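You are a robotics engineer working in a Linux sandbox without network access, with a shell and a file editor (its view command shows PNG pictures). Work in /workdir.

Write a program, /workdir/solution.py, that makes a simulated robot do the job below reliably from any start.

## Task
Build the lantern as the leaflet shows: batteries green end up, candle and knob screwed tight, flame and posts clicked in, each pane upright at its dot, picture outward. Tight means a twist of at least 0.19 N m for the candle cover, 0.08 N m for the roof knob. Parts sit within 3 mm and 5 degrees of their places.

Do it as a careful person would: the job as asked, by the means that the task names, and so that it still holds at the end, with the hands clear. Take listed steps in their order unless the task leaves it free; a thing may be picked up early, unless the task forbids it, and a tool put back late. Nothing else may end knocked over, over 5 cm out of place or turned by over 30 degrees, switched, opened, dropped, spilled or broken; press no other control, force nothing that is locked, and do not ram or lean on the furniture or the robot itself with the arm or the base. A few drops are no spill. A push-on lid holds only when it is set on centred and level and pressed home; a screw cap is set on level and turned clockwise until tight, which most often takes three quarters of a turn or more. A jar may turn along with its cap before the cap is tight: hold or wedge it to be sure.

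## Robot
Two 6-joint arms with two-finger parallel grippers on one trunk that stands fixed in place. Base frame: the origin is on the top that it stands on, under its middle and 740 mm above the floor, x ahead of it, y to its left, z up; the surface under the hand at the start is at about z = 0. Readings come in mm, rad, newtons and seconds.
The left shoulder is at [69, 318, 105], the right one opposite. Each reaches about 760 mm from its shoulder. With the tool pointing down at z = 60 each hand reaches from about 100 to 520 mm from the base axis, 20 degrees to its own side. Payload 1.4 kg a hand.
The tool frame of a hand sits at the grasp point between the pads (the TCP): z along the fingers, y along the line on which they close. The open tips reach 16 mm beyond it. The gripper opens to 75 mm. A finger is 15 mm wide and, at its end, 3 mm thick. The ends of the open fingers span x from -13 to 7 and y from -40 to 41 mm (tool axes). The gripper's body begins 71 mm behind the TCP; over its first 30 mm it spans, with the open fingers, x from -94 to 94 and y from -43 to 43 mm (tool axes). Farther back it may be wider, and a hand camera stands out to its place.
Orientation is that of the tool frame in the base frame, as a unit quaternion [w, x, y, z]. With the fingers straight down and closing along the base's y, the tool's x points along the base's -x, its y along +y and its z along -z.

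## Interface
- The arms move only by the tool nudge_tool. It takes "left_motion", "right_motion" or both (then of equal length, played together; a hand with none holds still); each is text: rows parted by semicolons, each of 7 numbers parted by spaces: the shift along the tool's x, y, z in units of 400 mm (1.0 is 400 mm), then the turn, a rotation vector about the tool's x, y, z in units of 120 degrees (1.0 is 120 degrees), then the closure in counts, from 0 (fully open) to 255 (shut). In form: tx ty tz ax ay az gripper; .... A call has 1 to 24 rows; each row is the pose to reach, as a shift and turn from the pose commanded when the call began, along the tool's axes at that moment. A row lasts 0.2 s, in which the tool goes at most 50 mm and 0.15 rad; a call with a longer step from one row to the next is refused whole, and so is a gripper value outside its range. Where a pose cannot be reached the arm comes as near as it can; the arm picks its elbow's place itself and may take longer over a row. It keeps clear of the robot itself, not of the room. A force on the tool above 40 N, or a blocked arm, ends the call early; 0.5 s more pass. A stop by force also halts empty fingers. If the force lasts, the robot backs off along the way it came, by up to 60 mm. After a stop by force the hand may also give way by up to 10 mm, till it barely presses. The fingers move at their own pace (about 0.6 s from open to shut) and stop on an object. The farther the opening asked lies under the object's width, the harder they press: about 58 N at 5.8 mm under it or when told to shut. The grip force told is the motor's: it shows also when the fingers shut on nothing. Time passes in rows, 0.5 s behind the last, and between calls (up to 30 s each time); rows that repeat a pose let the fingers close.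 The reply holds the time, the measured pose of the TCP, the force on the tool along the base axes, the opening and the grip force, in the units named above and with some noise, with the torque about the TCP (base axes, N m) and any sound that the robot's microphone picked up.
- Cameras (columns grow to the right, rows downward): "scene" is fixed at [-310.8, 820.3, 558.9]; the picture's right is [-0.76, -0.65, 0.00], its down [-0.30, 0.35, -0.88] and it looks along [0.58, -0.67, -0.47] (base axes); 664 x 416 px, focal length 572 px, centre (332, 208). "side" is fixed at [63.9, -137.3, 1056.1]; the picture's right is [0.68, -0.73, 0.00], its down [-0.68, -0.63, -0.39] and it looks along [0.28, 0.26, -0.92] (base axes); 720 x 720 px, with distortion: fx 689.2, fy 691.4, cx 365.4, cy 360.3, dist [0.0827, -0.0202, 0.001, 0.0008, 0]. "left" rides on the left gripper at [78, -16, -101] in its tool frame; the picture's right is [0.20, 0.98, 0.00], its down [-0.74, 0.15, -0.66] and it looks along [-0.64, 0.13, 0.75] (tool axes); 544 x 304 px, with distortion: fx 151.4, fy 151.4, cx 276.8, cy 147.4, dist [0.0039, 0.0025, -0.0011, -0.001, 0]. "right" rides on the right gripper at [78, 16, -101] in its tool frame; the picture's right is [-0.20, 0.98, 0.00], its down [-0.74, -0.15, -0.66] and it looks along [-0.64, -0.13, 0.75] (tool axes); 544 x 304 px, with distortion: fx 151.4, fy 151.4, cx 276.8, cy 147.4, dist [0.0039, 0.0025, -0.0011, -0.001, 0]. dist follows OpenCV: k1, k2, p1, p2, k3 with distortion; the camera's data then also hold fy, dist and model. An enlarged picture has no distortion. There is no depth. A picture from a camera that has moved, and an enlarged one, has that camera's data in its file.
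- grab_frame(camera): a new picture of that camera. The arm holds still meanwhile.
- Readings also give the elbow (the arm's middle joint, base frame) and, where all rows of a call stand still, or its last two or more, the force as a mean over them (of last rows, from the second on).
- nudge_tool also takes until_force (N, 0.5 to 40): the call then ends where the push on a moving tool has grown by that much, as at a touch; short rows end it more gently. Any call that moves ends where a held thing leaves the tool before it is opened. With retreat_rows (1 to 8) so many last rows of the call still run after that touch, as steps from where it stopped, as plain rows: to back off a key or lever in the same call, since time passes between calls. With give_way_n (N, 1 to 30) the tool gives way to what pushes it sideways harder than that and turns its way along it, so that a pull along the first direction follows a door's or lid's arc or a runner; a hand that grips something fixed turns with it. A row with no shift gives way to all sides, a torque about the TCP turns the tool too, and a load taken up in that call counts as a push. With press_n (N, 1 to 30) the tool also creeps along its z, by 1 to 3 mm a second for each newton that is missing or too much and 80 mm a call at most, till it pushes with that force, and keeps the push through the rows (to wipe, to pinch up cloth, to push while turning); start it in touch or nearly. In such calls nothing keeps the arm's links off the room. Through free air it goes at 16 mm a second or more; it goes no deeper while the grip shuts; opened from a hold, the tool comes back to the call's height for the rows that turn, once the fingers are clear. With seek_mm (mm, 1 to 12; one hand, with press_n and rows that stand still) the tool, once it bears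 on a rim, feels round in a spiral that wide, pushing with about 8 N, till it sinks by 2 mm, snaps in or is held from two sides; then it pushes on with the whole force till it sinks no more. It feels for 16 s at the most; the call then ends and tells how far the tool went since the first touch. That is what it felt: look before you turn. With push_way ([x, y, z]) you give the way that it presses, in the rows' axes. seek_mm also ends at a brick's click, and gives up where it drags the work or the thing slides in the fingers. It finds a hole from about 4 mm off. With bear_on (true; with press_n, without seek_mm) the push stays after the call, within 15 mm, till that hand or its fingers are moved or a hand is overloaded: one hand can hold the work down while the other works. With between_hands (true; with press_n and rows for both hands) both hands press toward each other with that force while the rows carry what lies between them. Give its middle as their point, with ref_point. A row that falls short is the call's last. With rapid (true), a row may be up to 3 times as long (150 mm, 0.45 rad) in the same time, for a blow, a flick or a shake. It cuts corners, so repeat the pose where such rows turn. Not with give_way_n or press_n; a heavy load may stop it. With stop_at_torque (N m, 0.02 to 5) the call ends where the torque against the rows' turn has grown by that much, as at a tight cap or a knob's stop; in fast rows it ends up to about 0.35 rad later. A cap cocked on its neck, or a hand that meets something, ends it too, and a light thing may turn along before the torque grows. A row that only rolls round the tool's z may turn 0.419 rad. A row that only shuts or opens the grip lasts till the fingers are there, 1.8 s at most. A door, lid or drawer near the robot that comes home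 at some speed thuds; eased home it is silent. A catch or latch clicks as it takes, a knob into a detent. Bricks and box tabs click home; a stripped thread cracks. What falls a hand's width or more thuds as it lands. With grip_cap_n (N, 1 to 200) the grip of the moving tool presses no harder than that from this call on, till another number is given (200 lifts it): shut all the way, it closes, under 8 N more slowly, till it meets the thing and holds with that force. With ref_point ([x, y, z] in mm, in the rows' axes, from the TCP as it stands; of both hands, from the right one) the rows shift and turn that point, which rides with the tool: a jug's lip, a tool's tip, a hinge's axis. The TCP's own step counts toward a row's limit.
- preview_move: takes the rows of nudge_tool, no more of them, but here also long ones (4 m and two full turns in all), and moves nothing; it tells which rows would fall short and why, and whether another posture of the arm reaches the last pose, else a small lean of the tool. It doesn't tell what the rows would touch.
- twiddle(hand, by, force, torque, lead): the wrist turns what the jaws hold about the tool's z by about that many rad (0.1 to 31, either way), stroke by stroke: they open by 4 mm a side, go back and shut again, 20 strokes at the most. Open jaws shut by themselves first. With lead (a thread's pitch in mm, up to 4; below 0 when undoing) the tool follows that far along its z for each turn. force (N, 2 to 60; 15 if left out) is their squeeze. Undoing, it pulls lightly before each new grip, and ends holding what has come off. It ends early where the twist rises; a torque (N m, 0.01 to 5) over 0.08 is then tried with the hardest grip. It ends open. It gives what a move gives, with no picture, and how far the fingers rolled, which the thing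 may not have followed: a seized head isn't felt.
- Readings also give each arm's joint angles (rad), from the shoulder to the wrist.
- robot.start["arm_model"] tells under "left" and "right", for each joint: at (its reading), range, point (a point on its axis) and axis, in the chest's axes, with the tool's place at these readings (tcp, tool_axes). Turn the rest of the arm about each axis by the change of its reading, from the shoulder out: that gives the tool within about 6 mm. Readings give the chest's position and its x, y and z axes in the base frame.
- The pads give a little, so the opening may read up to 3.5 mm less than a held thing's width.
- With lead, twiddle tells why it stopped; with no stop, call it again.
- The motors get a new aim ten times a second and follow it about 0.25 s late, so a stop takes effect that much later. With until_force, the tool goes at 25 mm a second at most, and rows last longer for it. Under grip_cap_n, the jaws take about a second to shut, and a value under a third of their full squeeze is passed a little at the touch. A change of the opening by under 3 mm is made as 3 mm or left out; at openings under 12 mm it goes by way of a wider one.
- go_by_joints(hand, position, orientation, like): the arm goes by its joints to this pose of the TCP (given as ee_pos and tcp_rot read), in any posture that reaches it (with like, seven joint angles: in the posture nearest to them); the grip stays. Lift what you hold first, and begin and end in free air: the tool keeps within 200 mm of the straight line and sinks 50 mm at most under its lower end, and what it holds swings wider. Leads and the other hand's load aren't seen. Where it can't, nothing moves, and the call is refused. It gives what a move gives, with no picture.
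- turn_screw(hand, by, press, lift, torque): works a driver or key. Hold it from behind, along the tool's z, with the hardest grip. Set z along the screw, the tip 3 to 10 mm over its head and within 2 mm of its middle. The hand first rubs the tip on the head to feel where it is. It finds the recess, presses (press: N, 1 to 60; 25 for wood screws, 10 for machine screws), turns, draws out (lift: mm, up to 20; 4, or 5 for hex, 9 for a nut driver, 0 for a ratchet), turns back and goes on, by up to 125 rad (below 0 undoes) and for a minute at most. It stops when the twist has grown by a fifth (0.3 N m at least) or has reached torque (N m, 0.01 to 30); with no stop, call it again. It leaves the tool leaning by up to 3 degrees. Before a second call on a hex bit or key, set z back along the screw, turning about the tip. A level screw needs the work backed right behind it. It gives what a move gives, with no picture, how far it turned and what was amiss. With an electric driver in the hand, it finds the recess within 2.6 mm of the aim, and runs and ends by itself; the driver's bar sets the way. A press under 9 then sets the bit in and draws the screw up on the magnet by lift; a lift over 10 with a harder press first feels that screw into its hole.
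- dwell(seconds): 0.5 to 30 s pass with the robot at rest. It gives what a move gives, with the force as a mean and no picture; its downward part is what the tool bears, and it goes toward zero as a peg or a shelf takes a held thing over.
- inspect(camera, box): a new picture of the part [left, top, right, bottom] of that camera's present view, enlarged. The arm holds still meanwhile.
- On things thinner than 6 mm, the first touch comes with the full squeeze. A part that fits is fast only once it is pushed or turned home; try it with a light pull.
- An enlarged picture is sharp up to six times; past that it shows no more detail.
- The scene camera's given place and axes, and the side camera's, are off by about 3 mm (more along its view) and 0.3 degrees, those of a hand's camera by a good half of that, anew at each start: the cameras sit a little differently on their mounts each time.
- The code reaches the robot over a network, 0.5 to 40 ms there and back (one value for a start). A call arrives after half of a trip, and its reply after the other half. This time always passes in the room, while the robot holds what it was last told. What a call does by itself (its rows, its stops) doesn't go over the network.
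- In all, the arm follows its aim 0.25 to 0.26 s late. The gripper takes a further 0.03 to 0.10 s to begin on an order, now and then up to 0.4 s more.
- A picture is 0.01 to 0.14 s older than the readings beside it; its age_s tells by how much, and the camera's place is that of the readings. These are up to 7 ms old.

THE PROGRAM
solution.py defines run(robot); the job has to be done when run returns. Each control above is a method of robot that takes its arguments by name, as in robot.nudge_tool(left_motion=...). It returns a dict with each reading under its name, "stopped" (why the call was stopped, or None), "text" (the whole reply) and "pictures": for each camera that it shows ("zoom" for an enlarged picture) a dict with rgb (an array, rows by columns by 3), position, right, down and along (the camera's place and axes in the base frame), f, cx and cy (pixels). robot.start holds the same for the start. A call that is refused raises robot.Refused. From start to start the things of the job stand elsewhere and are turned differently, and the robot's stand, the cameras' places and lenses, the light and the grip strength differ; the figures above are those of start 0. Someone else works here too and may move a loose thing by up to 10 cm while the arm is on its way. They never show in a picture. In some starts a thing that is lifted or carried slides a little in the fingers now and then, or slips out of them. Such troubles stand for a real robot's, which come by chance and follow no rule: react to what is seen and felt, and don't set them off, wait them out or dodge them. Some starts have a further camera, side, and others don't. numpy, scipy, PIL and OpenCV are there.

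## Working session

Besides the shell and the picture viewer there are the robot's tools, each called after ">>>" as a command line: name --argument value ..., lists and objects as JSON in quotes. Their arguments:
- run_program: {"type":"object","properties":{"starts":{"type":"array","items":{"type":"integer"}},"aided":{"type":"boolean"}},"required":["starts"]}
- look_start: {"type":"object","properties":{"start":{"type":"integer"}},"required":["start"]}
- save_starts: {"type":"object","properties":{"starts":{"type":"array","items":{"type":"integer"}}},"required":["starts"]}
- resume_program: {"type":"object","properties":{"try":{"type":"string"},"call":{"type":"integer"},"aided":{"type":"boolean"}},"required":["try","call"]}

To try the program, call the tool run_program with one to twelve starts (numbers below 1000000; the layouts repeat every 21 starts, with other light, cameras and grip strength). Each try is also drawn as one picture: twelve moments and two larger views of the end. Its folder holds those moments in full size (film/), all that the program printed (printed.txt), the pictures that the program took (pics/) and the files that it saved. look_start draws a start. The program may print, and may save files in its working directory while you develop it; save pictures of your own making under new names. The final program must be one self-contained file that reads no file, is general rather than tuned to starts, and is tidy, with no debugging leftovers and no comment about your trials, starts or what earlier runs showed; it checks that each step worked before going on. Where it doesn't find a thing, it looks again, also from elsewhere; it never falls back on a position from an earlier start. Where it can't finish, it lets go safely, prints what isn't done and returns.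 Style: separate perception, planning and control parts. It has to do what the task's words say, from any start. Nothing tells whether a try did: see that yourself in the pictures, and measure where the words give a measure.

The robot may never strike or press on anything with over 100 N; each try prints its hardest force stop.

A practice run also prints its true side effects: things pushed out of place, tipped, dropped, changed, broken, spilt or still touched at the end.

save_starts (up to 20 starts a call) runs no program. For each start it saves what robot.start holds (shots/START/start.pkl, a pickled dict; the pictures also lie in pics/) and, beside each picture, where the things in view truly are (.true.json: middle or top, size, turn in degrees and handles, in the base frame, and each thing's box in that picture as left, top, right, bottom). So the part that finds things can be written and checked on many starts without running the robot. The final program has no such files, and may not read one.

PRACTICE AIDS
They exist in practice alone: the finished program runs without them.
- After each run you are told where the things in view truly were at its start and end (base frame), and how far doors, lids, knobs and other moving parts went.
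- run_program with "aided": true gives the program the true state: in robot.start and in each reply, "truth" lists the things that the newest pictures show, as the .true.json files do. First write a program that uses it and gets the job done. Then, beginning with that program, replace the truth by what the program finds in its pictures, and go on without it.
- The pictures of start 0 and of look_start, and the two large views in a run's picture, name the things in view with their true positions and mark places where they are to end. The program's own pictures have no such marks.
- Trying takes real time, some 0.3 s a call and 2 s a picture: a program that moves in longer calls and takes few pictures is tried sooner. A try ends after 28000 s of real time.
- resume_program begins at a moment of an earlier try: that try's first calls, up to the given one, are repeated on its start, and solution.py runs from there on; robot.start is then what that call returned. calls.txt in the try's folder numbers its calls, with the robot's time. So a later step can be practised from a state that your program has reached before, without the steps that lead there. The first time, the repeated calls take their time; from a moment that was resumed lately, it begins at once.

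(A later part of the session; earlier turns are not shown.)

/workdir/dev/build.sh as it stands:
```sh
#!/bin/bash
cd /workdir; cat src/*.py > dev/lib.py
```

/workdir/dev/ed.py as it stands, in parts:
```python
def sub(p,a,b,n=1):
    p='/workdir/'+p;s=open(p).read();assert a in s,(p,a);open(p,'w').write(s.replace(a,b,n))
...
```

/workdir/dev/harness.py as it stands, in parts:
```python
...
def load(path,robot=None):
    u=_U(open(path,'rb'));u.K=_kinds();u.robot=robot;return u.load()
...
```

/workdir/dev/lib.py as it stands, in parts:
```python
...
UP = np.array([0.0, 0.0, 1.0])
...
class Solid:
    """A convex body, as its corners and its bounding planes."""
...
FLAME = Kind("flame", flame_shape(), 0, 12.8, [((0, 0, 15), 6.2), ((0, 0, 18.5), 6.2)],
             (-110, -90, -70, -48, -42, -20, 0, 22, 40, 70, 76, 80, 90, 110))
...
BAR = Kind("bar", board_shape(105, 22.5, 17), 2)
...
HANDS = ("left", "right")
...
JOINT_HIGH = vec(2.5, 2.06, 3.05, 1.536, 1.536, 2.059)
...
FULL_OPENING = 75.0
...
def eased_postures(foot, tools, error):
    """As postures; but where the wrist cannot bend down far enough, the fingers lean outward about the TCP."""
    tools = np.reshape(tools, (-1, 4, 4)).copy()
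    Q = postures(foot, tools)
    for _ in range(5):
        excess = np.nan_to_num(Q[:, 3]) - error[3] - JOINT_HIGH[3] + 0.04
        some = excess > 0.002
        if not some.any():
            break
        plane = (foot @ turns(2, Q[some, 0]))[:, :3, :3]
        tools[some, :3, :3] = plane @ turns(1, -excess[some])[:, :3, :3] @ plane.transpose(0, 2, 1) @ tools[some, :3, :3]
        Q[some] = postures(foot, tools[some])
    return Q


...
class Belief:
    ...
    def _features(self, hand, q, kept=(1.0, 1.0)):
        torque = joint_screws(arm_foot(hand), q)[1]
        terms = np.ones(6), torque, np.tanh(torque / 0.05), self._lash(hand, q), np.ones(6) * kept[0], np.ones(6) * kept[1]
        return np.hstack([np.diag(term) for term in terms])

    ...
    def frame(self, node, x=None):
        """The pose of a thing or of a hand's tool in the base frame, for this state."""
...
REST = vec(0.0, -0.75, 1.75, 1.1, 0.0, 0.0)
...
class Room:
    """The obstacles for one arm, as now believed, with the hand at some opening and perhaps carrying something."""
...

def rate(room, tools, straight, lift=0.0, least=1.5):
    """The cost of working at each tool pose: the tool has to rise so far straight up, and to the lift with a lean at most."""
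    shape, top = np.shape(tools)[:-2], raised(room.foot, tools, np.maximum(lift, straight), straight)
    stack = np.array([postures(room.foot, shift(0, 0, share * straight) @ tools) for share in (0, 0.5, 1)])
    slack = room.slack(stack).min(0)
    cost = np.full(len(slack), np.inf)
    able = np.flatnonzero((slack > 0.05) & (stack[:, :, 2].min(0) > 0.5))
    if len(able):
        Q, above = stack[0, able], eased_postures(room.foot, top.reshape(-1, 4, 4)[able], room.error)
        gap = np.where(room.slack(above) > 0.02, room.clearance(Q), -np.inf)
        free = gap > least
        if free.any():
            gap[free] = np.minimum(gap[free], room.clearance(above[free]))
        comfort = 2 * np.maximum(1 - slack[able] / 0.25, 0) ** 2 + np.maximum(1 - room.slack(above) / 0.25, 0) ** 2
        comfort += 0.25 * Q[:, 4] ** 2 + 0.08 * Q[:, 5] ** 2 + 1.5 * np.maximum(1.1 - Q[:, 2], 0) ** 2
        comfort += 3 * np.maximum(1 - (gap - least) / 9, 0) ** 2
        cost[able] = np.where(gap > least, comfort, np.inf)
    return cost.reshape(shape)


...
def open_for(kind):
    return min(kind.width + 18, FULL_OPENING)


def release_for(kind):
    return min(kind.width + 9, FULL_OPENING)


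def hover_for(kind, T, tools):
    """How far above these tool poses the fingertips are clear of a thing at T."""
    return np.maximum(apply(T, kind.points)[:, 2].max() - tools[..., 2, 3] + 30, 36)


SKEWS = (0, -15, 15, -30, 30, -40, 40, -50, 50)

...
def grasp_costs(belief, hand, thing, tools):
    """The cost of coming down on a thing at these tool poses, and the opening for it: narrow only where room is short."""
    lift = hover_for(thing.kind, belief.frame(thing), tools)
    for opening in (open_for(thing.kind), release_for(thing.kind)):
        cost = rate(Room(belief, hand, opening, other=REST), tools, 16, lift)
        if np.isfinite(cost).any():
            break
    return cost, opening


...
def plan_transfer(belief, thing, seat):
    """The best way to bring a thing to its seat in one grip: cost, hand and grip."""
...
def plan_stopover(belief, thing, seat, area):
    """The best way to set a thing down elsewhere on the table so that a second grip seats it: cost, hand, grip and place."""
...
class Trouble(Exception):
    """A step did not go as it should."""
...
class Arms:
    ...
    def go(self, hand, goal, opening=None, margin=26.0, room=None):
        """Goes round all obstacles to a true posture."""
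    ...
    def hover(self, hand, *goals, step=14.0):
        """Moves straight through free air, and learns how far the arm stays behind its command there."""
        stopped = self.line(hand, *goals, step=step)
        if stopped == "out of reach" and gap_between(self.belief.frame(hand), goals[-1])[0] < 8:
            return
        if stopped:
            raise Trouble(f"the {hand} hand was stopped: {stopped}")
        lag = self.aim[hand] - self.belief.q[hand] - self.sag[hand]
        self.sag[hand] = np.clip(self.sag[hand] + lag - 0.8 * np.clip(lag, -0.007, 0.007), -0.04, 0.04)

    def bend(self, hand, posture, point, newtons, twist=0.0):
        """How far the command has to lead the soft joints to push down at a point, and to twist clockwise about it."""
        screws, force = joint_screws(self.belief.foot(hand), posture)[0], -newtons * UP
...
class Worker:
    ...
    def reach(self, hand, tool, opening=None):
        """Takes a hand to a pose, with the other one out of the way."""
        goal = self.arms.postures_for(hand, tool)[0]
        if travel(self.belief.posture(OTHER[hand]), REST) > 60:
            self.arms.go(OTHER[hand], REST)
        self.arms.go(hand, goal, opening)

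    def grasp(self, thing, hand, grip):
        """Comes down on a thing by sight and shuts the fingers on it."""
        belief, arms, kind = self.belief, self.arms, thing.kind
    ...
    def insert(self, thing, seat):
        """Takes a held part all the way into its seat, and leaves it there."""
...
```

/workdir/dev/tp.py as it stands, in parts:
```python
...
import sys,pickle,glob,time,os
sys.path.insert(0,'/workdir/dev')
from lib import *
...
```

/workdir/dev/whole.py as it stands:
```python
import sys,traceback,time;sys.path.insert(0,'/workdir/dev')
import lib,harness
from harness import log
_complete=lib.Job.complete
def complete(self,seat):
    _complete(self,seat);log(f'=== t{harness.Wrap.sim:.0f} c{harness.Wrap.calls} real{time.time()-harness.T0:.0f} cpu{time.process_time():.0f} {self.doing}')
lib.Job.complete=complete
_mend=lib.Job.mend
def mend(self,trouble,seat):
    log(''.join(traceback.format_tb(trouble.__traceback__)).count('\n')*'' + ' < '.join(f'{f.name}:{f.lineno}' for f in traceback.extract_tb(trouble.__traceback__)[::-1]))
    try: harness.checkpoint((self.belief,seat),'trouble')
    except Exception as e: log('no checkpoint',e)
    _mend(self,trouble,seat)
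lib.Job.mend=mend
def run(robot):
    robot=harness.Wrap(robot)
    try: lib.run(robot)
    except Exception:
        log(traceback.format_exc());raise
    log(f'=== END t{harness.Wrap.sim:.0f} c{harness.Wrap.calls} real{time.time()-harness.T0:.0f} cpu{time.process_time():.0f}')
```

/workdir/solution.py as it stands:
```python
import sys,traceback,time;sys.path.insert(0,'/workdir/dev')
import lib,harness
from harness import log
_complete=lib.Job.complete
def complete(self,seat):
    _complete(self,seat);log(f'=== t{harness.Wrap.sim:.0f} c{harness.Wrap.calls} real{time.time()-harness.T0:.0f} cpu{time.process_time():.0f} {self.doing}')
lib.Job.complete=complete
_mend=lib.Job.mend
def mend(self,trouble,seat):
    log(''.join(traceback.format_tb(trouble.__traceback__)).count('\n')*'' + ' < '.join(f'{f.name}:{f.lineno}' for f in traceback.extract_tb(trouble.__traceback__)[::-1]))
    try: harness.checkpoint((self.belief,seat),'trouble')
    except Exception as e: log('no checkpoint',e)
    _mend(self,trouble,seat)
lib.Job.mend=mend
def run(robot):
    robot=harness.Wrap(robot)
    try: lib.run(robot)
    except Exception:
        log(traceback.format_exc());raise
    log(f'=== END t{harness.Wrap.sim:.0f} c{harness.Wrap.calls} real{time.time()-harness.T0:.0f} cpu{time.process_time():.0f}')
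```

```bash
cd /workdir; cat dev/ed.py; cat > /tmp/e1.py <<'E'
import sys;sys.path.insert(0,'/workdir/dev')
from ed import *
sub('src/d_robot.py','''    """As postures; but where the wrist cannot bend down far enough, the fingers lean outward about the TCP."""''',
 '''    """As postures; but where the wrist cannot bend far enough or the arm is too short, the fingers lean outward about the TCP."""''')
sub('src/d_robot.py','''    for _ in range(5):
        excess = np.nan_to_num(Q[:, 3]) - error[3] - JOINT_HIGH[3] + 0.04
''','''    for _ in range(10):
        excess = np.where(Q[:, 2] > 0.44, Q[:, 3] - error[3] - JOINT_HIGH[3] + 0.04, 0.02)
''')
sub('src/i_plan.py','''def rate(room, tools, straight, lift=0.0, least=1.5):
    """The cost of working at each tool pose: the tool has to rise so far straight up, and to the lift with a lean at most."""''',
'''RISKY = 25.0


def rate(room, tools, straight, lift=0.0, least=1.5):
    """The cost of working at each tool pose: the tool has to rise so far straight up, and to the lift with a lean at most.

    A pose with a little less room than the least is RISKY: a last resort.
    """''')
sub('src/i_plan.py','''        free = gap > least
''','''        free = gap > least - 2
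''')
sub('src/i_plan.py','''        comfort += 3 * np.maximum(1 - (gap - least) / 9, 0) ** 2
        cost[able] = np.where(gap > least, comfort, np.inf)
''','''        comfort += 2 * np.maximum(1 - (stack[:, able, 2].min(0) - 0.5) / 0.25, 0) ** 2
        comfort += 3 * np.maximum(1 - (gap - least) / 9, 0) ** 2 + (gap < least) * (RISKY + 8 * (least - gap.clip(-9, 9)))
        cost[able] = np.where(gap > least - 2, comfort, np.inf)
''')
sub('src/i_plan.py','SKEWS = (0, -15, 15, -30, 30, -40, 40, -50, 50)','SKEWS = (0, -15, 15, -30, 30, -42, 42, -52, 52, -60, 60, -66, 66)')
sub('src/i_plan.py','''    """The cost of coming down on a thing at these tool poses, and the opening for it: narrow only where room is short."""
    lift = hover_for(thing.kind, belief.frame(thing), tools)
    for opening in (open_for(thing.kind), release_for(thing.kind)):
        cost = rate(Room(belief, hand, opening, other=REST), tools, 16, lift)
        if np.isfinite(cost).any():
            break
    return cost, opening
''','''    """The cost of coming down on a thing at these tool poses, and the opening for it: an unusual one only where room is short."""
    lift, usual, trials = hover_for(thing.kind, belief.frame(thing), tools), open_for(thing.kind), []
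    for opening in (usual, release_for(thing.kind), min(usual + 7, FULL_OPENING)):
        trials.append((rate(Room(belief, hand, opening, other=REST), tools, 16, lift), opening))
        if trials[-1][0].min() < RISKY:
            break
    return min(trials, key=lambda trial: trial[0].min())
''')
sub('src/j_control.py','''            raise Trouble(f"the {hand} hand was stopped: {stopped}")
        lag =''','''            raise Trouble(f"the {hand} hand was stopped: {stopped}")
        self.learn_sag(hand)

    def learn_sag(self, hand):
        """Takes in how far the arm, at rest in free air, stays behind its command beyond what friction explains."""
        lag =''')
sub('src/j_control.py','''"""Moves straight through free air, and learns how far the arm stays behind its command there."""''','''"""Moves straight through free air."""''')
sub('src/k_skills.py','''        self.arms.go(hand, goal, opening)

    def grasp''','''        self.arms.go(hand, goal, opening)
        self.arms.learn_sag(hand)

    def grasp''')
E
python3 /tmp/e1.py; dev/build.sh; cd /tmp/w; cat > l8b.py <<'E'
import sys,time;sys.path.insert(0,'/workdir/dev')
from lib import *
import lib,harness as H
np.set_printoptions(precision=1,suppress=True,linewidth=200)
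b,seat=H.load('/workdir/runs/033_start134/cp/320.pkl')
th=[t for t in b.things if t.kind is FLAME][0];T=b.frame(th)
spots = np.array([b.frame(t)[:3, 3] * (1, 1, 0) for t in b.things if t.kind is not BAR]);area = Solid(np.vstack([spots - 9 * UP, spots + 9 * UP]))
for h in HANDS: b.q[h]=REST.copy();b.features[h]=b._features(h,REST)
t0=time.time();print(plan_transfer(b,th,seat)[0]);c,h,g,p=plan_stopover(b,th,seat,area);print(c,h,time.time()-t0);print(T@g,p,grasp_costs(b,h,th,T@g))
E
OMP_NUM_THREADS=1 python3 l8b.py; OMP_NUM_THREADS=1 timeout 570 python3 /workdir/dev/tp.py 2>&1 | cut -c1-330
```

```text
def sub(p,a,b,n=1):
    p='/workdir/'+p;s=open(p).read();assert a in s,(p,a);open(p,'w').write(s.replace(a,b,n))
def between(p,a,b,new):
    """replace from the start of a up to (not including) b; b=None: to the end"""
    p='/workdir/'+p;s=open(p).read();i=s.index(a);j=len(s) if b is None else s.index(b,i+1);open(p,'w').write(s[:i]+new+s[j:])
inf
20.12464699939394 right 0.701263427734375
[[  -0.7    0.7   -0.1  137.1]
 [   0.7    0.7    0.1 -315.3]
 [   0.2   -0.    -1.    18.8]
 [   0.     0.     0.     1. ]] [[   0.     0.     1.   328.8]
 [   0.     1.     0.  -300. ]
 [  -1.     0.     0.     6.4]
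 [   0.     0.     0.     1. ]] (array(2.7), 37.8)
1 L 1 cpu6 midL0.1 secL0.5 thiL0.6 canL0.2 flaL6.0 posL0.2 posL0.2 posL0.2 posL0.3 SLIDE(0,15) girL6.8 SLIDE(4,90) fisL0.5 SLIDE(0,90) floL0.5 SLIDE(0,90) butL0.9 topR0.3 rooL0.6 knoR8.8 STOP knoL4.2
105 L 0 cpu9 midL0.1 secL0.8 thiR0.5 canL0.1 flaL5.1 posL0.2 posL0.1 posL0.1 posL0.2 SLIDE(3,105) girL0.2 SLIDE(0,90) fisL0.2 SLIDE(0,90) floL0.1 SLIDE(30,90) butL1.9 topR0.1 rooL0.5 knoL3.8
108 L 3 cpu4 midL0.1 secL0.3 thiL0.5 canL0.1 flaL5.2 posL0.1 posL0.2 posL0.3 posL0.3 girL2.4 SLIDE(15,90) fisL0.3 SLIDE(0,90) floL0.3 SLIDE(0,60) butL1.3 topL0.3 rooL0.5 knoL3.8
107 L 2 cpu11 midL0.1 secR0.5 thiL0.7 canL0.1 flaR10.5 STOP flaR4.0 posL0.1 posL0.1 posL0.2 posL0.2 SLIDE(6,90) girL0.4 SLIDE(0,90) fisL0.3 SLIDE(0,90) floL0.3 SLIDE(0,90) butL0.8 topR0.2 rooL0.5 knoL4.0
109 L 4 cpu4 midR0.1 secR0.4 thiR0.9 canR0.1 flaR4.5 posL0.1 posL0.2 posL0.1 posL0.1 girL0.3 SLIDE(40,30) fisL0.8 SLIDE(68,120) floL0.3 SLIDE(0,90) butL0.2 topR0.2 rooR0.5 knoR3.8
110 L 5 cpu5 midL0.1 secL0.5 thiL0.5 canL0.1 flaL4.7 posL0.1 posL0.1 posL0.2 posL0.2 SLIDE(4,75) girL0.6 SLIDE(0,105) fisL0.2 SLIDE(0,90) floL0.2 SLIDE(0,105) butL0.3 topL0.2 rooL0.5 knoL4.4
111 L 6 cpu8 midL0.1 secL0.5 thiR0.5 canR0.2 flaR4.5 posL0.1 posL0.1 posL0.1 posL0.1 SLIDE(1,75) girL1.9 SLIDE(0,90) fisL0.3 SLIDE(0,45) floL0.3 SLIDE(0,105) butL0.3 topR0.2 rooL0.8 knoL3.9
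112 L 7 cpu8 midL0.1 secL0.8 thiR0.5 canL0.1 flaR4.4 posL0.1 posL0.1 posL0.1 posL0.1 SLIDE(26,90) girL0.3 SLIDE(0,90) fisL0.2 SLIDE(0,90) floL0.2 SLIDE(0,90) butL0.3 topL0.1 rooL0.7 !!Trouble('no knob is left')
113 L 8 cpu6 midR0.1 secR0.8 thiR0.3 canR0.1 flaR19.9 STOP flaR4.7 posL0.2 posL0.2 posL0.2 posR0.4 SLIDE(36,105) girL0.7 SLIDE(0,90) fisL0.8 SLIDE(0,135) floR0.2 SLIDE(0,45) butL0.5 topR0.1 rooR0.4 knoR3.7
115 L 10 cpu4 midR0.1 secR0.4 thiR0.5 canR0.1 flaR12.0 STOP flaR4.3 posL0.1 posL0.1 posL0.1 posL0.1 girL0.3 SLIDE(9,120) fisL1.0 SLIDE(0,60) floL1.4 butR0.4 topR0.1 rooL0.5 knoR3.8
114 L 9 cpu10 midR0.1 secR0.7 thiR0.3 canR0.1 flaR10.5 STOP flaL4.4 posL0.3 posL0.2 posL0.2 posL0.5 SLIDE(18,75) girL1.1 SLIDE(0,90) fisL0.6 SLIDE(0,150) floR0.2 SLIDE(0,75) butR0.3 topR0.1 rooR0.5 knoR4.0
116 L 11 cpu6 midL0.1 secL0.3 thiL0.7 canL0.1 flaL10.7 STOP flaL4.6 posL0.1 posL0.1 posL0.1 posL0.1 SLIDE(40,60) girL0.7 SLIDE(0,60) fisL0.3 SLIDE(0,90) floL0.3 butL1.6 topR0.2 rooL0.6 knoL3.6
117 L 12 cpu9 midL0.1 secL0.4 thiL0.7 canL0.1 flaR11.7 STOP flaR4.0 posL0.2 posL0.1 posL0.2 posL0.1 SLIDE(30,120) girL1.9 SLIDE(0,105) fisL0.3 SLIDE(0,60) floL0.3 SLIDE(0,45) butL1.3 topR0.2 rooL0.5 knoL3.8
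118 L 13 cpu8 midL0.1 secL0.7 thiR0.6 canL0.1 flaL10.6 STOP flaR4.3 posL0.2 posL0.1 posL0.1 posL0.1 SLIDE(10,45) girL1.0 SLIDE(0,105) fisL0.5 SLIDE(0,75) floL0.4 SLIDE(0,75) butL1.4 topL0.1 rooL0.5 knoL4.1
120 L 15 cpu5 midR0.1 secR0.5 thiR2.6 canR0.1 flaR4.5 posL0.2 posL0.2 posL0.2 posL0.2 girL0.6 SLIDE(8,60) fisL1.0 SLIDE(0,90) floL1.6 SLIDE(0,90) butL0.5 topR0.1 rooR0.6 knoR3.8
119 L 14 cpu6 midL0.1 secL1.0 thiR0.9 canL0.1 flaL5.8 posL0.1 posL0.1 posL0.1 posL0.2 SLIDE(14,105) girL1.7 SLIDE(0,105) fisL0.6 SLIDE(0,75) floL0.5 SLIDE(0,90) butL1.4 topR0.2 rooL0.9 knoL4.2
122 L 17 cpu7 midR0.1 secR0.4 thiR0.6 canR0.1 flaR4.9 posL0.2 posR0.2 posR0.3 posL0.3 girR2.3 SLIDE(31,0) fisL2.0 SLIDE(0,135) floR0.2 SLIDE(0,60) butR1.0 topR0.1 rooR1.3 knoR3.6
121 L 16 cpu11 midL0.1 secL0.5 thiL0.4 canL0.1 flaR10.4 STOP flaR4.2 posL0.2 posL0.2 posL0.2 posL0.4 SLIDE(22,90) girL0.3 SLIDE(0,90) fisL0.3 SLIDE(0,90) floL0.2 SLIDE(0,90) butL1.3 topL0.2 rooL0.5 knoL3.9
123 L 18 cpu6 midL0.1 secL0.7 thiR1.3 canL0.1 flaL5.6 posL0.1 posL0.2 posL0.7 posL0.2 SLIDE(22,60) girL0.7 SLIDE(0,105) fisL1.7 SLIDE(0,90) floL1.4 SLIDE(0,60) butL1.1 topR0.2 rooL0.6 knoR3.9
124 L 19 cpu7 midR0.1 secR0.4 thiL0.4 canR0.1 flaR2.8 posL0.1 posL0.1 posL0.2 posL0.2 girL0.3 SLIDE(3,105) fisL0.6 SLIDE(0,60) floL0.7 SLIDE(0,45) butL0.4 topR0.1 rooR0.5 knoR3.7
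125 L 20 cpu13 midL0.1 secL0.7 thiR0.5 canL0.2 flaL10.1 STOP flaR4.0 posL0.1 posL0.1 posL0.1 posL0.1 girL2.5 SLIDE(17,120) fisL0.4 floL2.3 butL0.5 topR0.3 rooL0.6 knoR5.0
```

```bash
cd /workdir; cp dev/whole.py solution.py && dev/build.sh
```

```text
(no output)
```

>>> run_program --starts '[129,130,131,132,133,136,137,138,139,140,148,155]'

```text
start 129: the program ran to its end; ended at 1164 s after 1240 calls; force stops 0; side effects: none; picture: runs/034_start129/film.png
truly, at the start (base frame, mm): lantern base middle [276.0, 205.0, 19.0], turned 172.0 degrees; battery middle [125.0, -58.0, 25.0], turned 1.0 degrees; battery middle [201.0, 82.0, 25.0], turned 163.0 degrees; battery middle [175.0, -62.0, 25.0], turned -125.0 degrees; giraffe pane middle [257.0, 365.0, 60.0], turned -70.0 degrees; fish pane middle [296.0, 506.0, 60.0], turned -70.0 degrees; flower pane middle [221.0, 479.0, 60.0], turned -70.0 degrees; butterfly pane middle [337.0, 393.0, 60.0], turned -70.0 degrees; top frame middle [462.0, -121.0, 22.0], turned -109.0 degrees; lantern roof middle [479.0, 105.0, 35.0], turned -90.0 degrees; candle cover middle [358.0, 52.0, 31.0], turned -64.0 degrees; flame tip middle [415.0, 260.0, 6.0], turned -89.0 degrees; lantern post middle [502.0, 535.0, 71.0], turned -108.0 degrees; lantern post middle [486.0, 486.0, 71.0], turned -108.0 degrees; lantern post middle [470.0, 436.0, 71.0], turned -108.0 degrees; lantern post middle [454.0, 387.0, 71.0], turned -108.0 degrees
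truly, at the end (base frame, mm): lantern base middle [279.0, 188.0, 19.0], turned 33.0 degrees; battery middle [279.0, 188.0, 49.0], turned -85.0 degrees; battery middle [265.0, 179.0, 49.0], turned 82.0 degrees; battery middle [292.0, 197.0, 49.0], turned 166.0 degrees; giraffe pane middle [305.0, 148.0, 79.0], turned 33.0 degrees; fish pane middle [319.0, 214.0, 79.0], turned 123.0 degrees; flower pane middle [252.0, 229.0, 79.0], turned -147.0 degrees; butterfly pane middle [239.0, 162.0, 79.0], turned -57.0 degrees; top frame middle [279.0, 188.0, 138.0], turned -147.0 degrees; lantern roof middle [279.0, 188.0, 170.0], turned -148.0 degrees; candle cover middle [279.0, 188.0, 55.0], turned 0.0 degrees; flame tip middle [279.0, 188.0, 97.0], turned 3.0 degrees; lantern post middle [265.0, 122.0, 77.0], turned 32.0 degrees; lantern post middle [212.0, 202.0, 77.0], turned 123.0 degrees; lantern post middle [293.0, 255.0, 77.0], turned 123.0 degrees; lantern post middle [345.0, 174.0, 77.0], turned 122.0 degrees
The lantern is built.

start 130: the program ran to its end; ended at 1114 s after 1355 calls; force stops 0; side effects: none; picture: runs/034_start130/film.png
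truly, at the start (base frame, mm): lantern base middle [307.0, -70.0, 19.0], turned -90.0 degrees; battery middle [352.0, -221.0, 25.0], turned 39.0 degrees; battery middle [316.0, -212.0, 25.0], turned -38.0 degrees; battery middle [149.0, -434.0, 25.0], turned 99.0 degrees; giraffe pane middle [272.0, 84.0, 60.0], turned -80.0 degrees; fish pane middle [333.0, 217.0, 60.0], turned -80.0 degrees; flower pane middle [255.0, 203.0, 60.0], turned -80.0 degrees; butterfly pane middle [355.0, 99.0, 60.0], turned -80.0 degrees; top frame middle [463.0, -382.0, 22.0], turned -62.0 degrees; lantern roof middle [470.0, -151.0, 35.0], turned 6.0 degrees; candle cover middle [139.0, -196.0, 31.0], turned -138.0 degrees; flame tip middle [319.0, -470.0, 6.0], turned -134.0 degrees; lantern post middle [526.0, 297.0, 71.0], turned -112.0 degrees; lantern post middle [507.0, 248.0, 71.0], turned -112.0 degrees; lantern post middle [487.0, 200.0, 71.0], turned -112.0 degrees; lantern post middle [468.0, 152.0, 71.0], turned -112.0 degrees
truly, at the end (base frame, mm): lantern base middle [206.0, -70.0, 19.0], turned 7.0 degrees; battery middle [206.0, -70.0, 49.0], turned 166.0 degrees; battery middle [190.0, -72.0, 49.0], turned 135.0 degrees; battery middle [223.0, -68.0, 49.0], turned 3.0 degrees; giraffe pane middle [212.0, -118.0, 79.0], turned 7.0 degrees; fish pane middle [254.0, -65.0, 79.0], turned 96.0 degrees; flower pane middle [201.0, -22.0, 79.0], turned -173.0 degrees; butterfly pane middle [159.0, -76.0, 79.0], turned -83.0 degrees; top frame middle [206.0, -70.0, 138.0], turned -84.0 degrees; lantern roof middle [206.0, -70.0, 170.0], turned 5.0 degrees; candle cover middle [206.0, -70.0, 55.0], turned 154.0 degrees; flame tip middle [206.0, -70.0, 96.0], turned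 -41.0 degrees; lantern post middle [164.0, -123.0, 77.0], turned 7.0 degrees; lantern post middle [153.0, -28.0, 77.0], turned 6.0 degrees; lantern post middle [248.0, -17.0, 77.0], turned 7.0 degrees; lantern post middle [260.0, -112.0, 77.0], turned -83.0 degrees
The lantern is built.

start 131: the program ran to its end; ended at 1044 s after 1344 calls; force stops 0; side effects: none; picture: runs/034_start131/film.png
truly, at the start (base frame, mm): lantern base middle [306.0, 183.0, 19.0], turned -90.0 degrees; battery middle [123.0, 88.0, 25.0], turned -28.0 degrees; battery middle [297.0, 284.0, 25.0], turned -24.0 degrees; battery middle [314.0, -6.0, 25.0], turned -148.0 degrees; giraffe pane middle [274.0, 392.0, 60.0], turned -94.0 degrees; fish pane middle [366.0, 506.0, 60.0], turned -94.0 degrees; flower pane middle [287.0, 512.0, 60.0], turned -94.0 degrees; butterfly pane middle [358.0, 386.0, 60.0], turned -94.0 degrees; top frame middle [451.0, -71.0, 22.0], turned -77.0 degrees; lantern roof middle [480.0, 102.0, 35.0], turned -87.0 degrees; candle cover middle [432.0, 238.0, 31.0], turned -58.0 degrees; flame tip middle [166.0, 190.0, 6.0], turned 84.0 degrees; lantern post middle [507.0, 517.0, 71.0], turned -100.0 degrees; lantern post middle [498.0, 465.0, 71.0], turned -100.0 degrees; lantern post middle [489.0, 414.0, 71.0], turned -100.0 degrees; lantern post middle [480.0, 363.0, 71.0], turned -100.0 degrees
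truly, at the end (base frame, mm): lantern base middle [305.0, 201.0, 19.0], turned -110.0 degrees; battery middle [305.0, 201.0, 49.0], turned -4.0 degrees; battery middle [311.0, 217.0, 49.0], turned -119.0 degrees; battery middle [299.0, 185.0, 49.0], turned 161.0 degrees; giraffe pane middle [260.0, 217.0, 79.0], turned -110.0 degrees; fish pane middle [289.0, 156.0, 79.0], turned -20.0 degrees; flower pane middle [350.0, 185.0, 79.0], turned 70.0 degrees; butterfly pane middle [321.0, 247.0, 79.0], turned 160.0 degrees; top frame middle [305.0, 202.0, 138.0], turned -20.0 degrees; lantern roof middle [306.0, 202.0, 170.0], turned -110.0 degrees; candle cover middle [305.0, 201.0, 55.0], turned 86.0 degrees; flame tip middle [305.0, 201.0, 96.0], turned -170.0 degrees; lantern post middle [276.0, 263.0, 77.0], turned -109.0 degrees; lantern post middle [366.0, 230.0, 77.0], turned -110.0 degrees; lantern post middle [334.0, 140.0, 77.0], turned -110.0 degrees; lantern post middle [243.0, 172.0, 77.0], turned -110.0 degrees
Not done: knob and the steps after it (lost sight of the knob).

start 132: the program ran to its end; ended at 1068 s after 1172 calls; force stops 0; side effects: none; picture: runs/034_start132/film.png
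truly, at the start (base frame, mm): lantern base middle [316.0, 129.0, 19.0], turned -119.0 degrees; battery middle [488.0, 60.0, 25.0], turned 119.0 degrees; battery middle [184.0, 237.0, 25.0], turned 97.0 degrees; battery middle [431.0, -5.0, 25.0], turned -165.0 degrees; giraffe pane middle [303.0, 338.0, 60.0], turned -96.0 degrees; fish pane middle [399.0, 448.0, 60.0], turned -96.0 degrees; flower pane middle [320.0, 457.0, 60.0], turned -96.0 degrees; butterfly pane middle [381.0, 330.0, 59.0], turned -96.0 degrees; top frame middle [443.0, -167.0, 22.0], turned -105.0 degrees; lantern roof middle [496.0, 177.0, 35.0], turned 0.0 degrees; candle cover middle [293.0, -247.0, 31.0], turned -27.0 degrees; flame tip middle [164.0, 69.0, 6.0], turned 146.0 degrees; lantern post middle [471.0, 457.0, 71.0], turned -87.0 degrees; lantern post middle [474.0, 405.0, 71.0], turned -87.0 degrees; lantern post middle [476.0, 353.0, 71.0], turned -87.0 degrees; lantern post middle [479.0, 302.0, 71.0], turned -87.0 degrees
truly, at the end (base frame, mm): lantern base middle [315.0, 143.0, 19.0], turned 40.0 degrees; battery middle [315.0, 143.0, 49.0], turned -81.0 degrees; battery middle [302.0, 132.0, 49.0], turned -73.0 degrees; battery middle [328.0, 154.0, 49.0], turned 28.0 degrees; giraffe pane middle [346.0, 107.0, 79.0], turned 40.0 degrees; fish pane middle [351.0, 174.0, 79.0], turned 130.0 degrees; flower pane middle [284.0, 179.0, 79.0], turned -139.0 degrees; butterfly pane middle [278.0, 112.0, 79.0], turned -49.0 degrees; top frame middle [315.0, 143.0, 138.0], turned -50.0 degrees; lantern roof middle [315.0, 143.0, 170.0], turned 39.0 degrees; flame tip middle [315.0, 143.0, 97.0], turned 39.0 degrees; lantern post middle [310.0, 75.0, 77.0], turned 40.0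 degrees; lantern post middle [247.0, 148.0, 77.0], turned 38.0 degrees; lantern post middle [320.0, 211.0, 77.0], turned 41.0 degrees; lantern post middle [383.0, 138.0, 77.0], turned 41.0 degrees; roof knob middle [315.0, 143.0, 208.0], turned -128.0 degrees
The lantern is built.

start 133: the program ran to its end; ended at 233 s after 385 calls; force stops 0; side effects: none; picture: runs/034_start133/film.png
truly, at the start (base frame, mm): lantern base middle [308.0, 174.0, 19.0], turned -94.0 degrees; battery middle [296.0, -211.0, 25.0], turned -179.0 degrees; battery middle [347.0, -24.0, 25.0], turned 177.0 degrees; battery middle [179.0, -92.0, 25.0], turned -75.0 degrees; giraffe pane middle [298.0, 388.0, 60.0], turned -100.0 degrees; fish pane middle [402.0, 491.0, 60.0], turned -100.0 degrees; flower pane middle [324.0, 505.0, 60.0], turned -100.0 degrees; butterfly pane middle [381.0, 373.0, 60.0], turned -100.0 degrees; top frame middle [454.0, -51.0, 22.0], turned -82.0 degrees; lantern roof middle [467.0, 152.0, 35.0], turned 93.0 degrees; candle cover middle [172.0, 204.0, 31.0], turned 91.0 degrees; flame tip middle [186.0, 30.0, 6.0], turned -24.0 degrees; lantern post middle [484.0, 512.0, 71.0], turned -87.0 degrees; lantern post middle [487.0, 460.0, 71.0], turned -87.0 degrees; lantern post middle [490.0, 408.0, 71.0], turned -87.0 degrees; lantern post middle [493.0, 356.0, 71.0], turned -87.0 degrees
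truly, at the end (base frame, mm): lantern base middle [308.0, 174.0, 19.0], turned -94.0 degrees; battery middle [296.0, -211.0, 25.0], turned -179.0 degrees; battery middle [347.0, -24.0, 25.0], turned 177.0 degrees; battery middle [179.0, -92.0, 25.0], turned -75.0 degrees; giraffe pane middle [298.0, 388.0, 60.0], turned -100.0 degrees; fish pane middle [402.0, 491.0, 60.0], turned -100.0 degrees; flower pane middle [324.0, 505.0, 60.0], turned -100.0 degrees; butterfly pane middle [381.0, 373.0, 60.0], turned -100.0 degrees; top frame middle [454.0, -51.0, 22.0], turned -82.0 degrees; lantern roof middle [467.0, 152.0, 35.0], turned 93.0 degrees; candle cover middle [172.0, 204.0, 31.0], turned 91.0 degrees; flame tip middle [186.0, 30.0, 6.0], turned -24.0 degrees; lantern post middle [484.0, 512.0, 71.0], turned -87.0 degrees; lantern post middle [487.0, 460.0, 71.0], turned -87.0 degrees; lantern post middle [490.0, 408.0, 71.0], turned -87.0 degrees; lantern post middle [493.0, 356.0, 71.0], turned -87.0 degrees
Not done: finding the parts and the steps after it (not found: knob).

start 136: the program ran to its end; ended at 1054 s after 1137 calls; force stops 0; side effects: none; picture: runs/034_start136/film.png
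truly, at the start (base frame, mm): lantern base middle [186.0, -12.0, 19.0], turned -103.0 degrees; battery middle [149.0, -326.0, 25.0], turned 96.0 degrees; battery middle [496.0, -132.0, 25.0], turned -93.0 degrees; battery middle [441.0, -140.0, 25.0], turned 171.0 degrees; giraffe pane middle [230.0, 178.0, 60.0], turned -96.0 degrees; fish pane middle [326.0, 288.0, 60.0], turned -96.0 degrees; flower pane middle [247.0, 297.0, 60.0], turned -96.0 degrees; butterfly pane middle [314.0, 169.0, 60.0], turned -96.0 degrees; top frame middle [377.0, -309.0, 22.0], turned -79.0 degrees; lantern roof middle [407.0, -5.0, 35.0], turned 54.0 degrees; candle cover middle [342.0, -156.0, 31.0], turned -54.0 degrees; flame tip middle [511.0, -199.0, 6.0], turned -173.0 degrees; lantern post middle [460.0, 292.0, 71.0], turned -102.0 degrees; lantern post middle [450.0, 241.0, 71.0], turned -102.0 degrees; lantern post middle [439.0, 190.0, 71.0], turned -102.0 degrees; lantern post middle [428.0, 139.0, 71.0], turned -102.0 degrees
truly, at the end (base frame, mm): lantern base middle [180.0, -16.0, 19.0], turned -77.0 degrees; battery middle [176.0, 0.0, 49.0], turned -118.0 degrees; battery middle [184.0, -33.0, 49.0], turned -33.0 degrees; battery middle [180.0, -16.0, 49.0], turned -129.0 degrees; giraffe pane middle [133.0, -27.0, 79.0], turned -78.0 degrees; fish pane middle [191.0, -63.0, 79.0], turned 13.0 degrees; flower pane middle [227.0, -6.0, 79.0], turned 102.0 degrees; butterfly pane middle [170.0, 31.0, 79.0], turned -167.0 degrees; top frame middle [180.0, -16.0, 138.0], turned -78.0 degrees; lantern roof middle [180.0, -16.0, 170.0], turned 11.0 degrees; candle cover middle [180.0, -16.0, 55.0], turned -174.0 degrees; lantern post middle [217.0, 41.0, 77.0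], turned -77.0 degrees; lantern post middle [144.0, -73.0, 77.0], turned -168.0 degrees; lantern post middle [238.0, -53.0, 77.0], turned -77.0 degrees; lantern post middle [123.0, 20.0, 77.0], turned -77.0 degrees; roof knob middle [180.0, -16.0, 208.0], turned -173.0 degrees
The lantern is built.

start 137: the program ran to its end; ended at 1062 s after 1212 calls; force stops 0; side effects: none; picture: runs/034_start137/film.png
truly, at the start (base frame, mm): lantern base middle [327.0, 105.0, 19.0], turned 88.0 degrees; battery middle [222.0, 204.0, 25.0], turned 179.0 degrees; battery middle [196.0, -79.0, 25.0], turned -158.0 degrees; battery middle [305.0, -149.0, 25.0], turned -101.0 degrees; giraffe pane middle [269.0, 354.0, 60.0], turned -71.0 degrees; fish pane middle [311.0, 495.0, 60.0], turned -71.0 degrees; flower pane middle [235.0, 469.0, 60.0], turned -71.0 degrees; butterfly pane middle [349.0, 381.0, 60.0], turned -71.0 degrees; top frame middle [430.0, -183.0, 22.0], turned -88.0 degrees; lantern roof middle [479.0, 55.0, 35.0], turned -90.0 degrees; candle cover middle [351.0, -50.0, 31.0], turned -98.0 degrees; flame tip middle [385.0, 223.0, 6.0], turned -53.0 degrees; lantern post middle [473.0, 371.0, 71.0], turned -86.0 degrees; lantern post middle [476.0, 320.0, 71.0], turned -86.0 degrees; lantern post middle [479.0, 268.0, 71.0], turned -86.0 degrees; lantern post middle [483.0, 216.0, 71.0], turned -86.0 degrees
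truly, at the end (base frame, mm): lantern base middle [300.0, 127.0, 19.0], turned 14.0 degrees; battery middle [301.0, 127.0, 49.0], turned 171.0 degrees; battery middle [317.0, 131.0, 49.0], turned 167.0 degrees; giraffe pane middle [312.0, 80.0, 79.0], turned 14.0 degrees; fish pane middle [347.0, 138.0, 79.0], turned 104.0 degrees; flower pane middle [289.0, 174.0, 79.0], turned -166.0 degrees; butterfly pane middle [253.0, 116.0, 79.0], turned -76.0 degrees; top frame middle [300.0, 127.0, 138.0], turned -77.0 degrees; lantern roof middle [300.0, 127.0, 170.0], turned -168.0 degrees; candle cover middle [300.0, 127.0, 55.0], turned 19.0 degrees; flame tip middle [300.0, 127.0, 97.0], turned -169.0 degrees; lantern post middle [336.0, 185.0, 77.0], turned -166.0 degrees; lantern post middle [358.0, 92.0, 77.0], turned -167.0 degrees; lantern post middle [242.0, 163.0, 77.0], turned -166.0 degrees; lantern post middle [265.0, 69.0, 77.0], turned -165.0 degrees; roof knob middle [300.0, 127.0, 208.0], turned -118.0 degrees
The lantern is built.

start 138: the program ran to its end; ended at 544 s after 796 calls; force stops 0; side effects: none; picture: runs/034_start138/film.png
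truly, at the start (base frame, mm): lantern base middle [230.0, 118.0, 19.0], turned 176.0 degrees; battery middle [337.0, -151.0, 25.0], turned 71.0 degrees; battery middle [467.0, 160.0, 25.0], turned 2.0 degrees; battery middle [166.0, -34.0, 25.0], turned 24.0 degrees; giraffe pane middle [193.0, 290.0, 60.0], turned -88.0 degrees; fish pane middle [274.0, 413.0, 60.0], turned -88.0 degrees; flower pane middle [194.0, 410.0, 60.0], turned -88.0 degrees; butterfly pane middle [278.0, 293.0, 60.0], turned -88.0 degrees; top frame middle [447.0, -187.0, 22.0], turned -60.0 degrees; lantern roof middle [479.0, 55.0, 35.0], turned -90.0 degrees; candle cover middle [125.0, -103.0, 31.0], turned 8.0 degrees; flame tip middle [367.0, 43.0, 6.0], turned -156.0 degrees; lantern post middle [409.0, 508.0, 71.0], turned -89.0 degrees; lantern post middle [410.0, 456.0, 71.0], turned -89.0 degrees; lantern post middle [410.0, 404.0, 71.0], turned -89.0 degrees; lantern post middle [411.0, 344.0, 72.0], turned -89.0 degrees
truly, at the end (base frame, mm): lantern base middle [229.0, 140.0, 19.0], turned 154.0 degrees; battery middle [214.0, 148.0, 49.0], turned 103.0 degrees; battery middle [245.0, 133.0, 49.0], turned 3.0 degrees; battery middle [230.0, 140.0, 49.0], turned 28.0 degrees; giraffe pane middle [193.0, 290.0, 60.0], turned -88.0 degrees; fish pane middle [274.0, 413.0, 60.0], turned -88.0 degrees; flower pane middle [194.0, 410.0, 60.0], turned -88.0 degrees; butterfly pane middle [278.0, 293.0, 60.0], turned -88.0 degrees; top frame middle [447.0, -187.0, 22.0], turned -60.0 degrees; lantern roof middle [479.0, 55.0, 35.0], turned -90.0 degrees; candle cover middle [229.0, 140.0, 55.0], turned -155.0 degrees; flame tip middle [229.0, 140.0, 97.0], turned -89.0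 degrees; lantern post middle [252.0, 76.0, 77.0], turned -115.0 degrees; lantern post middle [165.0, 118.0, 77.0], turned -114.0 degrees; lantern post middle [207.0, 204.0, 77.0], turned -117.0 degrees; lantern post middle [398.0, 299.0, 71.0], turned -93.0 degrees
Not done: post 4 and the steps after it (no way to bring the post 4 to its seat).

start 139: the program ran to its end; ended at 1205 s after 1279 calls; force stops 0; side effects: none; picture: runs/034_start139/film.png
truly, at the start (base frame, mm): lantern base middle [236.0, 214.0, 19.0], turned -90.0 degrees; battery middle [47.0, -68.0, 25.0], turned 154.0 degrees; battery middle [82.0, -73.0, 25.0], turned 91.0 degrees; battery middle [305.0, 115.0, 25.0], turned 82.0 degrees; giraffe pane middle [256.0, 389.0, 60.0], turned -64.0 degrees; fish pane middle [278.0, 534.0, 60.0], turned -64.0 degrees; flower pane middle [207.0, 498.0, 60.0], turned -64.0 degrees; butterfly pane middle [331.0, 426.0, 60.0], turned -64.0 degrees; top frame middle [371.0, -89.0, 22.0], turned -83.0 degrees; lantern roof middle [411.0, 125.0, 35.0], turned -82.0 degrees; candle cover middle [104.0, 73.0, 31.0], turned -58.0 degrees; flame tip middle [409.0, 7.0, 6.0], turned 21.0 degrees; lantern post middle [427.0, 481.0, 71.0], turned -85.0 degrees; lantern post middle [431.0, 429.0, 71.0], turned -85.0 degrees; lantern post middle [436.0, 377.0, 71.0], turned -85.0 degrees; lantern post middle [440.0, 325.0, 71.0], turned -85.0 degrees
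truly, at the end (base frame, mm): lantern base middle [231.0, 219.0, 19.0], turned 27.0 degrees; battery middle [245.0, 227.0, 49.0], turned -117.0 degrees; battery middle [216.0, 211.0, 49.0], turned 134.0 degrees; battery middle [230.0, 220.0, 49.0], turned -159.0 degrees; giraffe pane middle [252.0, 177.0, 79.0], turned 27.0 degrees; fish pane middle [274.0, 241.0, 79.0], turned 117.0 degrees; flower pane middle [208.0, 262.0, 79.0], turned -153.0 degrees; butterfly pane middle [188.0, 197.0, 79.0], turned -63.0 degrees; top frame middle [231.0, 219.0, 138.0], turned -63.0 degrees; lantern roof middle [231.0, 219.0, 170.0], turned -154.0 degrees; candle cover middle [231.0, 219.0, 55.0], turned -74.0 degrees; flame tip middle [231.0, 219.0, 97.0], turned -51.0 degrees; lantern post middle [210.0, 155.0, 77.0], turned 27.0 degrees; lantern post middle [166.0, 240.0, 77.0], turned 26.0 degrees; lantern post middle [251.0, 284.0, 77.0], turned 26.0 degrees; lantern post middle [295.0, 198.0, 77.0], turned 27.0 degrees
The lantern is built.

start 140: the program ran to its end; ended at 810 s after 962 calls; force stops 0; side effects: lantern roof is still touched; picture: runs/034_start140/film.png
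truly, at the start (base frame, mm): lantern base middle [225.0, 174.0, 19.0], turned -84.0 degrees; battery middle [452.0, 305.0, 25.0], turned 111.0 degrees; battery middle [75.0, -156.0, 25.0], turned 177.0 degrees; battery middle [56.0, 146.0, 25.0], turned -65.0 degrees; giraffe pane middle [193.0, 347.0, 60.0], turned -84.0 degrees; fish pane middle [264.0, 475.0, 60.0], turned -84.0 degrees; flower pane middle [185.0, 466.0, 60.0], turned -84.0 degrees; butterfly pane middle [277.0, 356.0, 60.0], turned -84.0 degrees; top frame middle [399.0, -128.0, 22.0], turned -76.0 degrees; lantern roof middle [417.0, 162.0, 35.0], turned 80.0 degrees; candle cover middle [320.0, 20.0, 31.0], turned -75.0 degrees; flame tip middle [146.0, -86.0, 6.0], turned 56.0 degrees; lantern post middle [364.0, 510.0, 71.0], turned -85.0 degrees; lantern post middle [369.0, 459.0, 71.0], turned -85.0 degrees; lantern post middle [373.0, 407.0, 71.0], turned -85.0 degrees; lantern post middle [377.0, 355.0, 71.0], turned -85.0 degrees
truly, at the end (base frame, mm): lantern base middle [222.0, 175.0, 19.0], turned -121.0 degrees; battery middle [222.0, 174.0, 49.0], turned 19.0 degrees; battery middle [214.0, 161.0, 49.0], turned -171.0 degrees; battery middle [231.0, 189.0, 49.0], turned -128.0 degrees; giraffe pane middle [181.0, 199.0, 79.0], turned -121.0 degrees; fish pane middle [198.0, 134.0, 79.0], turned -31.0 degrees; flower pane middle [263.0, 150.0, 79.0], turned 59.0 degrees; butterfly pane middle [246.0, 216.0, 79.0], turned 149.0 degrees; top frame middle [222.0, 175.0, 138.0], turned -31.0 degrees; lantern roof middle [262.0, -298.0, 301.0], turned 0.0 degrees; candle cover middle [222.0, 175.0, 55.0], turned 76.0 degrees; flame tip middle [222.0, 175.0, 97.0], turned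 89.0 degrees; lantern post middle [206.0, 241.0, 77.0], turned -121.0 degrees; lantern post middle [288.0, 191.0, 77.0], turned -122.0 degrees; lantern post middle [238.0, 109.0, 77.0], turned -121.0 degrees; lantern post middle [156.0, 159.0, 77.0], turned 149.0 degrees
Not done: roof and the steps after it (row 1 steps farther than a row can; nothing moved).

start 148: the program ran to its end; ended at 772 s after 883 calls; force stops 0; side effects: none; picture: runs/034_start148/film.png
truly, at the start (base frame, mm): lantern base middle [233.0, 188.0, 19.0], turned -8.0 degrees; battery middle [181.0, 44.0, 25.0], turned 73.0 degrees; battery middle [129.0, 14.0, 25.0], turned 53.0 degrees; battery middle [331.0, -78.0, 25.0], turned -104.0 degrees; giraffe pane middle [286.0, 352.0, 60.0], turned -96.0 degrees; fish pane middle [382.0, 463.0, 60.0], turned -96.0 degrees; flower pane middle [302.0, 470.0, 60.0], turned -96.0 degrees; butterfly pane middle [370.0, 343.0, 60.0], turned -96.0 degrees; top frame middle [442.0, -164.0, 22.0], turned -119.0 degrees; lantern roof middle [432.0, 150.0, 35.0], turned -154.0 degrees; candle cover middle [473.0, -23.0, 31.0], turned -11.0 degrees; flame tip middle [124.0, -56.0, 6.0], turned 68.0 degrees; lantern post middle [509.0, 490.0, 71.0], turned -82.0 degrees; lantern post middle [516.0, 438.0, 71.0], turned -82.0 degrees; lantern post middle [523.0, 387.0, 71.0], turned -82.0 degrees; lantern post middle [530.0, 335.0, 71.0], turned -82.0 degrees
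truly, at the end (base frame, mm): lantern base middle [225.0, 182.0, 19.0], turned -29.0 degrees; battery middle [211.0, 190.0, 49.0], turned 103.0 degrees; battery middle [226.0, 182.0, 49.0], turned 69.0 degrees; battery middle [240.0, 174.0, 49.0], turned -76.0 degrees; giraffe pane middle [286.0, 352.0, 60.0], turned -96.0 degrees; fish pane middle [382.0, 463.0, 60.0], turned -96.0 degrees; flower pane middle [302.0, 470.0, 60.0], turned -96.0 degrees; butterfly pane middle [370.0, 343.0, 60.0], turned -96.0 degrees; top frame middle [442.0, -164.0, 22.0], turned -119.0 degrees; lantern roof middle [432.0, 150.0, 35.0], turned -154.0 degrees; candle cover middle [225.0, 182.0, 55.0], turned -162.0 degrees; flame tip middle [225.0, 182.0, 97.0], turned 119.0 degrees; lantern post middle [509.0, 490.0, 71.0], turned -82.0 degrees; lantern post middle [207.0, 247.0, 79.0], turned -119.0 degrees; lantern post middle [244.0, 117.0, 77.0], turned -119.0 degrees; lantern post middle [291.0, 201.0, 77.0], turned -121.0 degrees
Not done: post 3 and the steps after it (the post 3 does not come to sit right).

start 155: the program ran to its end; ended at 643 s after 764 calls; force stops 0; side effects: none; picture: runs/034_start155/film.png
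truly, at the start (base frame, mm): lantern base middle [254.0, -158.0, 19.0], turned 43.0 degrees; battery middle [436.0, -323.0, 25.0], turned -76.0 degrees; battery middle [172.0, -376.0, 25.0], turned -107.0 degrees; battery middle [371.0, -369.0, 25.0], turned 154.0 degrees; giraffe pane middle [285.0, 37.0, 60.0], turned -100.0 degrees; fish pane middle [389.0, 140.0, 60.0], turned -100.0 degrees; flower pane middle [310.0, 154.0, 60.0], turned -100.0 degrees; butterfly pane middle [368.0, 22.0, 60.0], turned -100.0 degrees; top frame middle [472.0, -466.0, 22.0], turned -90.0 degrees; lantern roof middle [465.0, -170.0, 35.0], turned 15.0 degrees; candle cover middle [376.0, -309.0, 31.0], turned -82.0 degrees; flame tip middle [142.0, -315.0, 6.0], turned -166.0 degrees; lantern post middle [559.0, 171.0, 71.0], turned -111.0 degrees; lantern post middle [540.0, 122.0, 71.0], turned -111.0 degrees; lantern post middle [522.0, 73.0, 71.0], turned -111.0 degrees; lantern post middle [503.0, 25.0, 71.0], turned -111.0 degrees
truly, at the end (base frame, mm): lantern base middle [244.0, -151.0, 19.0], turned 176.0 degrees; battery middle [244.0, -151.0, 49.0], turned 114.0 degrees; battery middle [260.0, -152.0, 49.0], turned 147.0 degrees; battery middle [227.0, -150.0, 49.0], turned 16.0 degrees; giraffe pane middle [247.0, -103.0, 79.0], turned 176.0 degrees; fish pane middle [220.0, 157.0, 2.0], turned -40.0 degrees; flower pane middle [311.0, 154.0, 59.0], turned -100.0 degrees; butterfly pane middle [368.0, 22.0, 59.0], turned -100.0 degrees; top frame middle [472.0, -466.0, 22.0], turned -90.0 degrees; lantern roof middle [465.0, -170.0, 35.0], turned 15.0 degrees; candle cover middle [244.0, -151.0, 55.0], turned -86.0 degrees; flame tip middle [244.0, -151.0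, 96.0], turned 31.0 degrees; lantern post middle [288.0, -202.0, 77.0], turned -4.0 degrees; lantern post middle [200.0, -99.0, 77.0], turned -4.0 degrees; lantern post middle [193.0, -195.0, 77.0], turned -4.0 degrees; lantern post middle [295.0, -106.0, 77.0], turned -2.0 degrees
Not done: fish pane and the steps after it (the fish pane cannot reach its seat in this grip).
```

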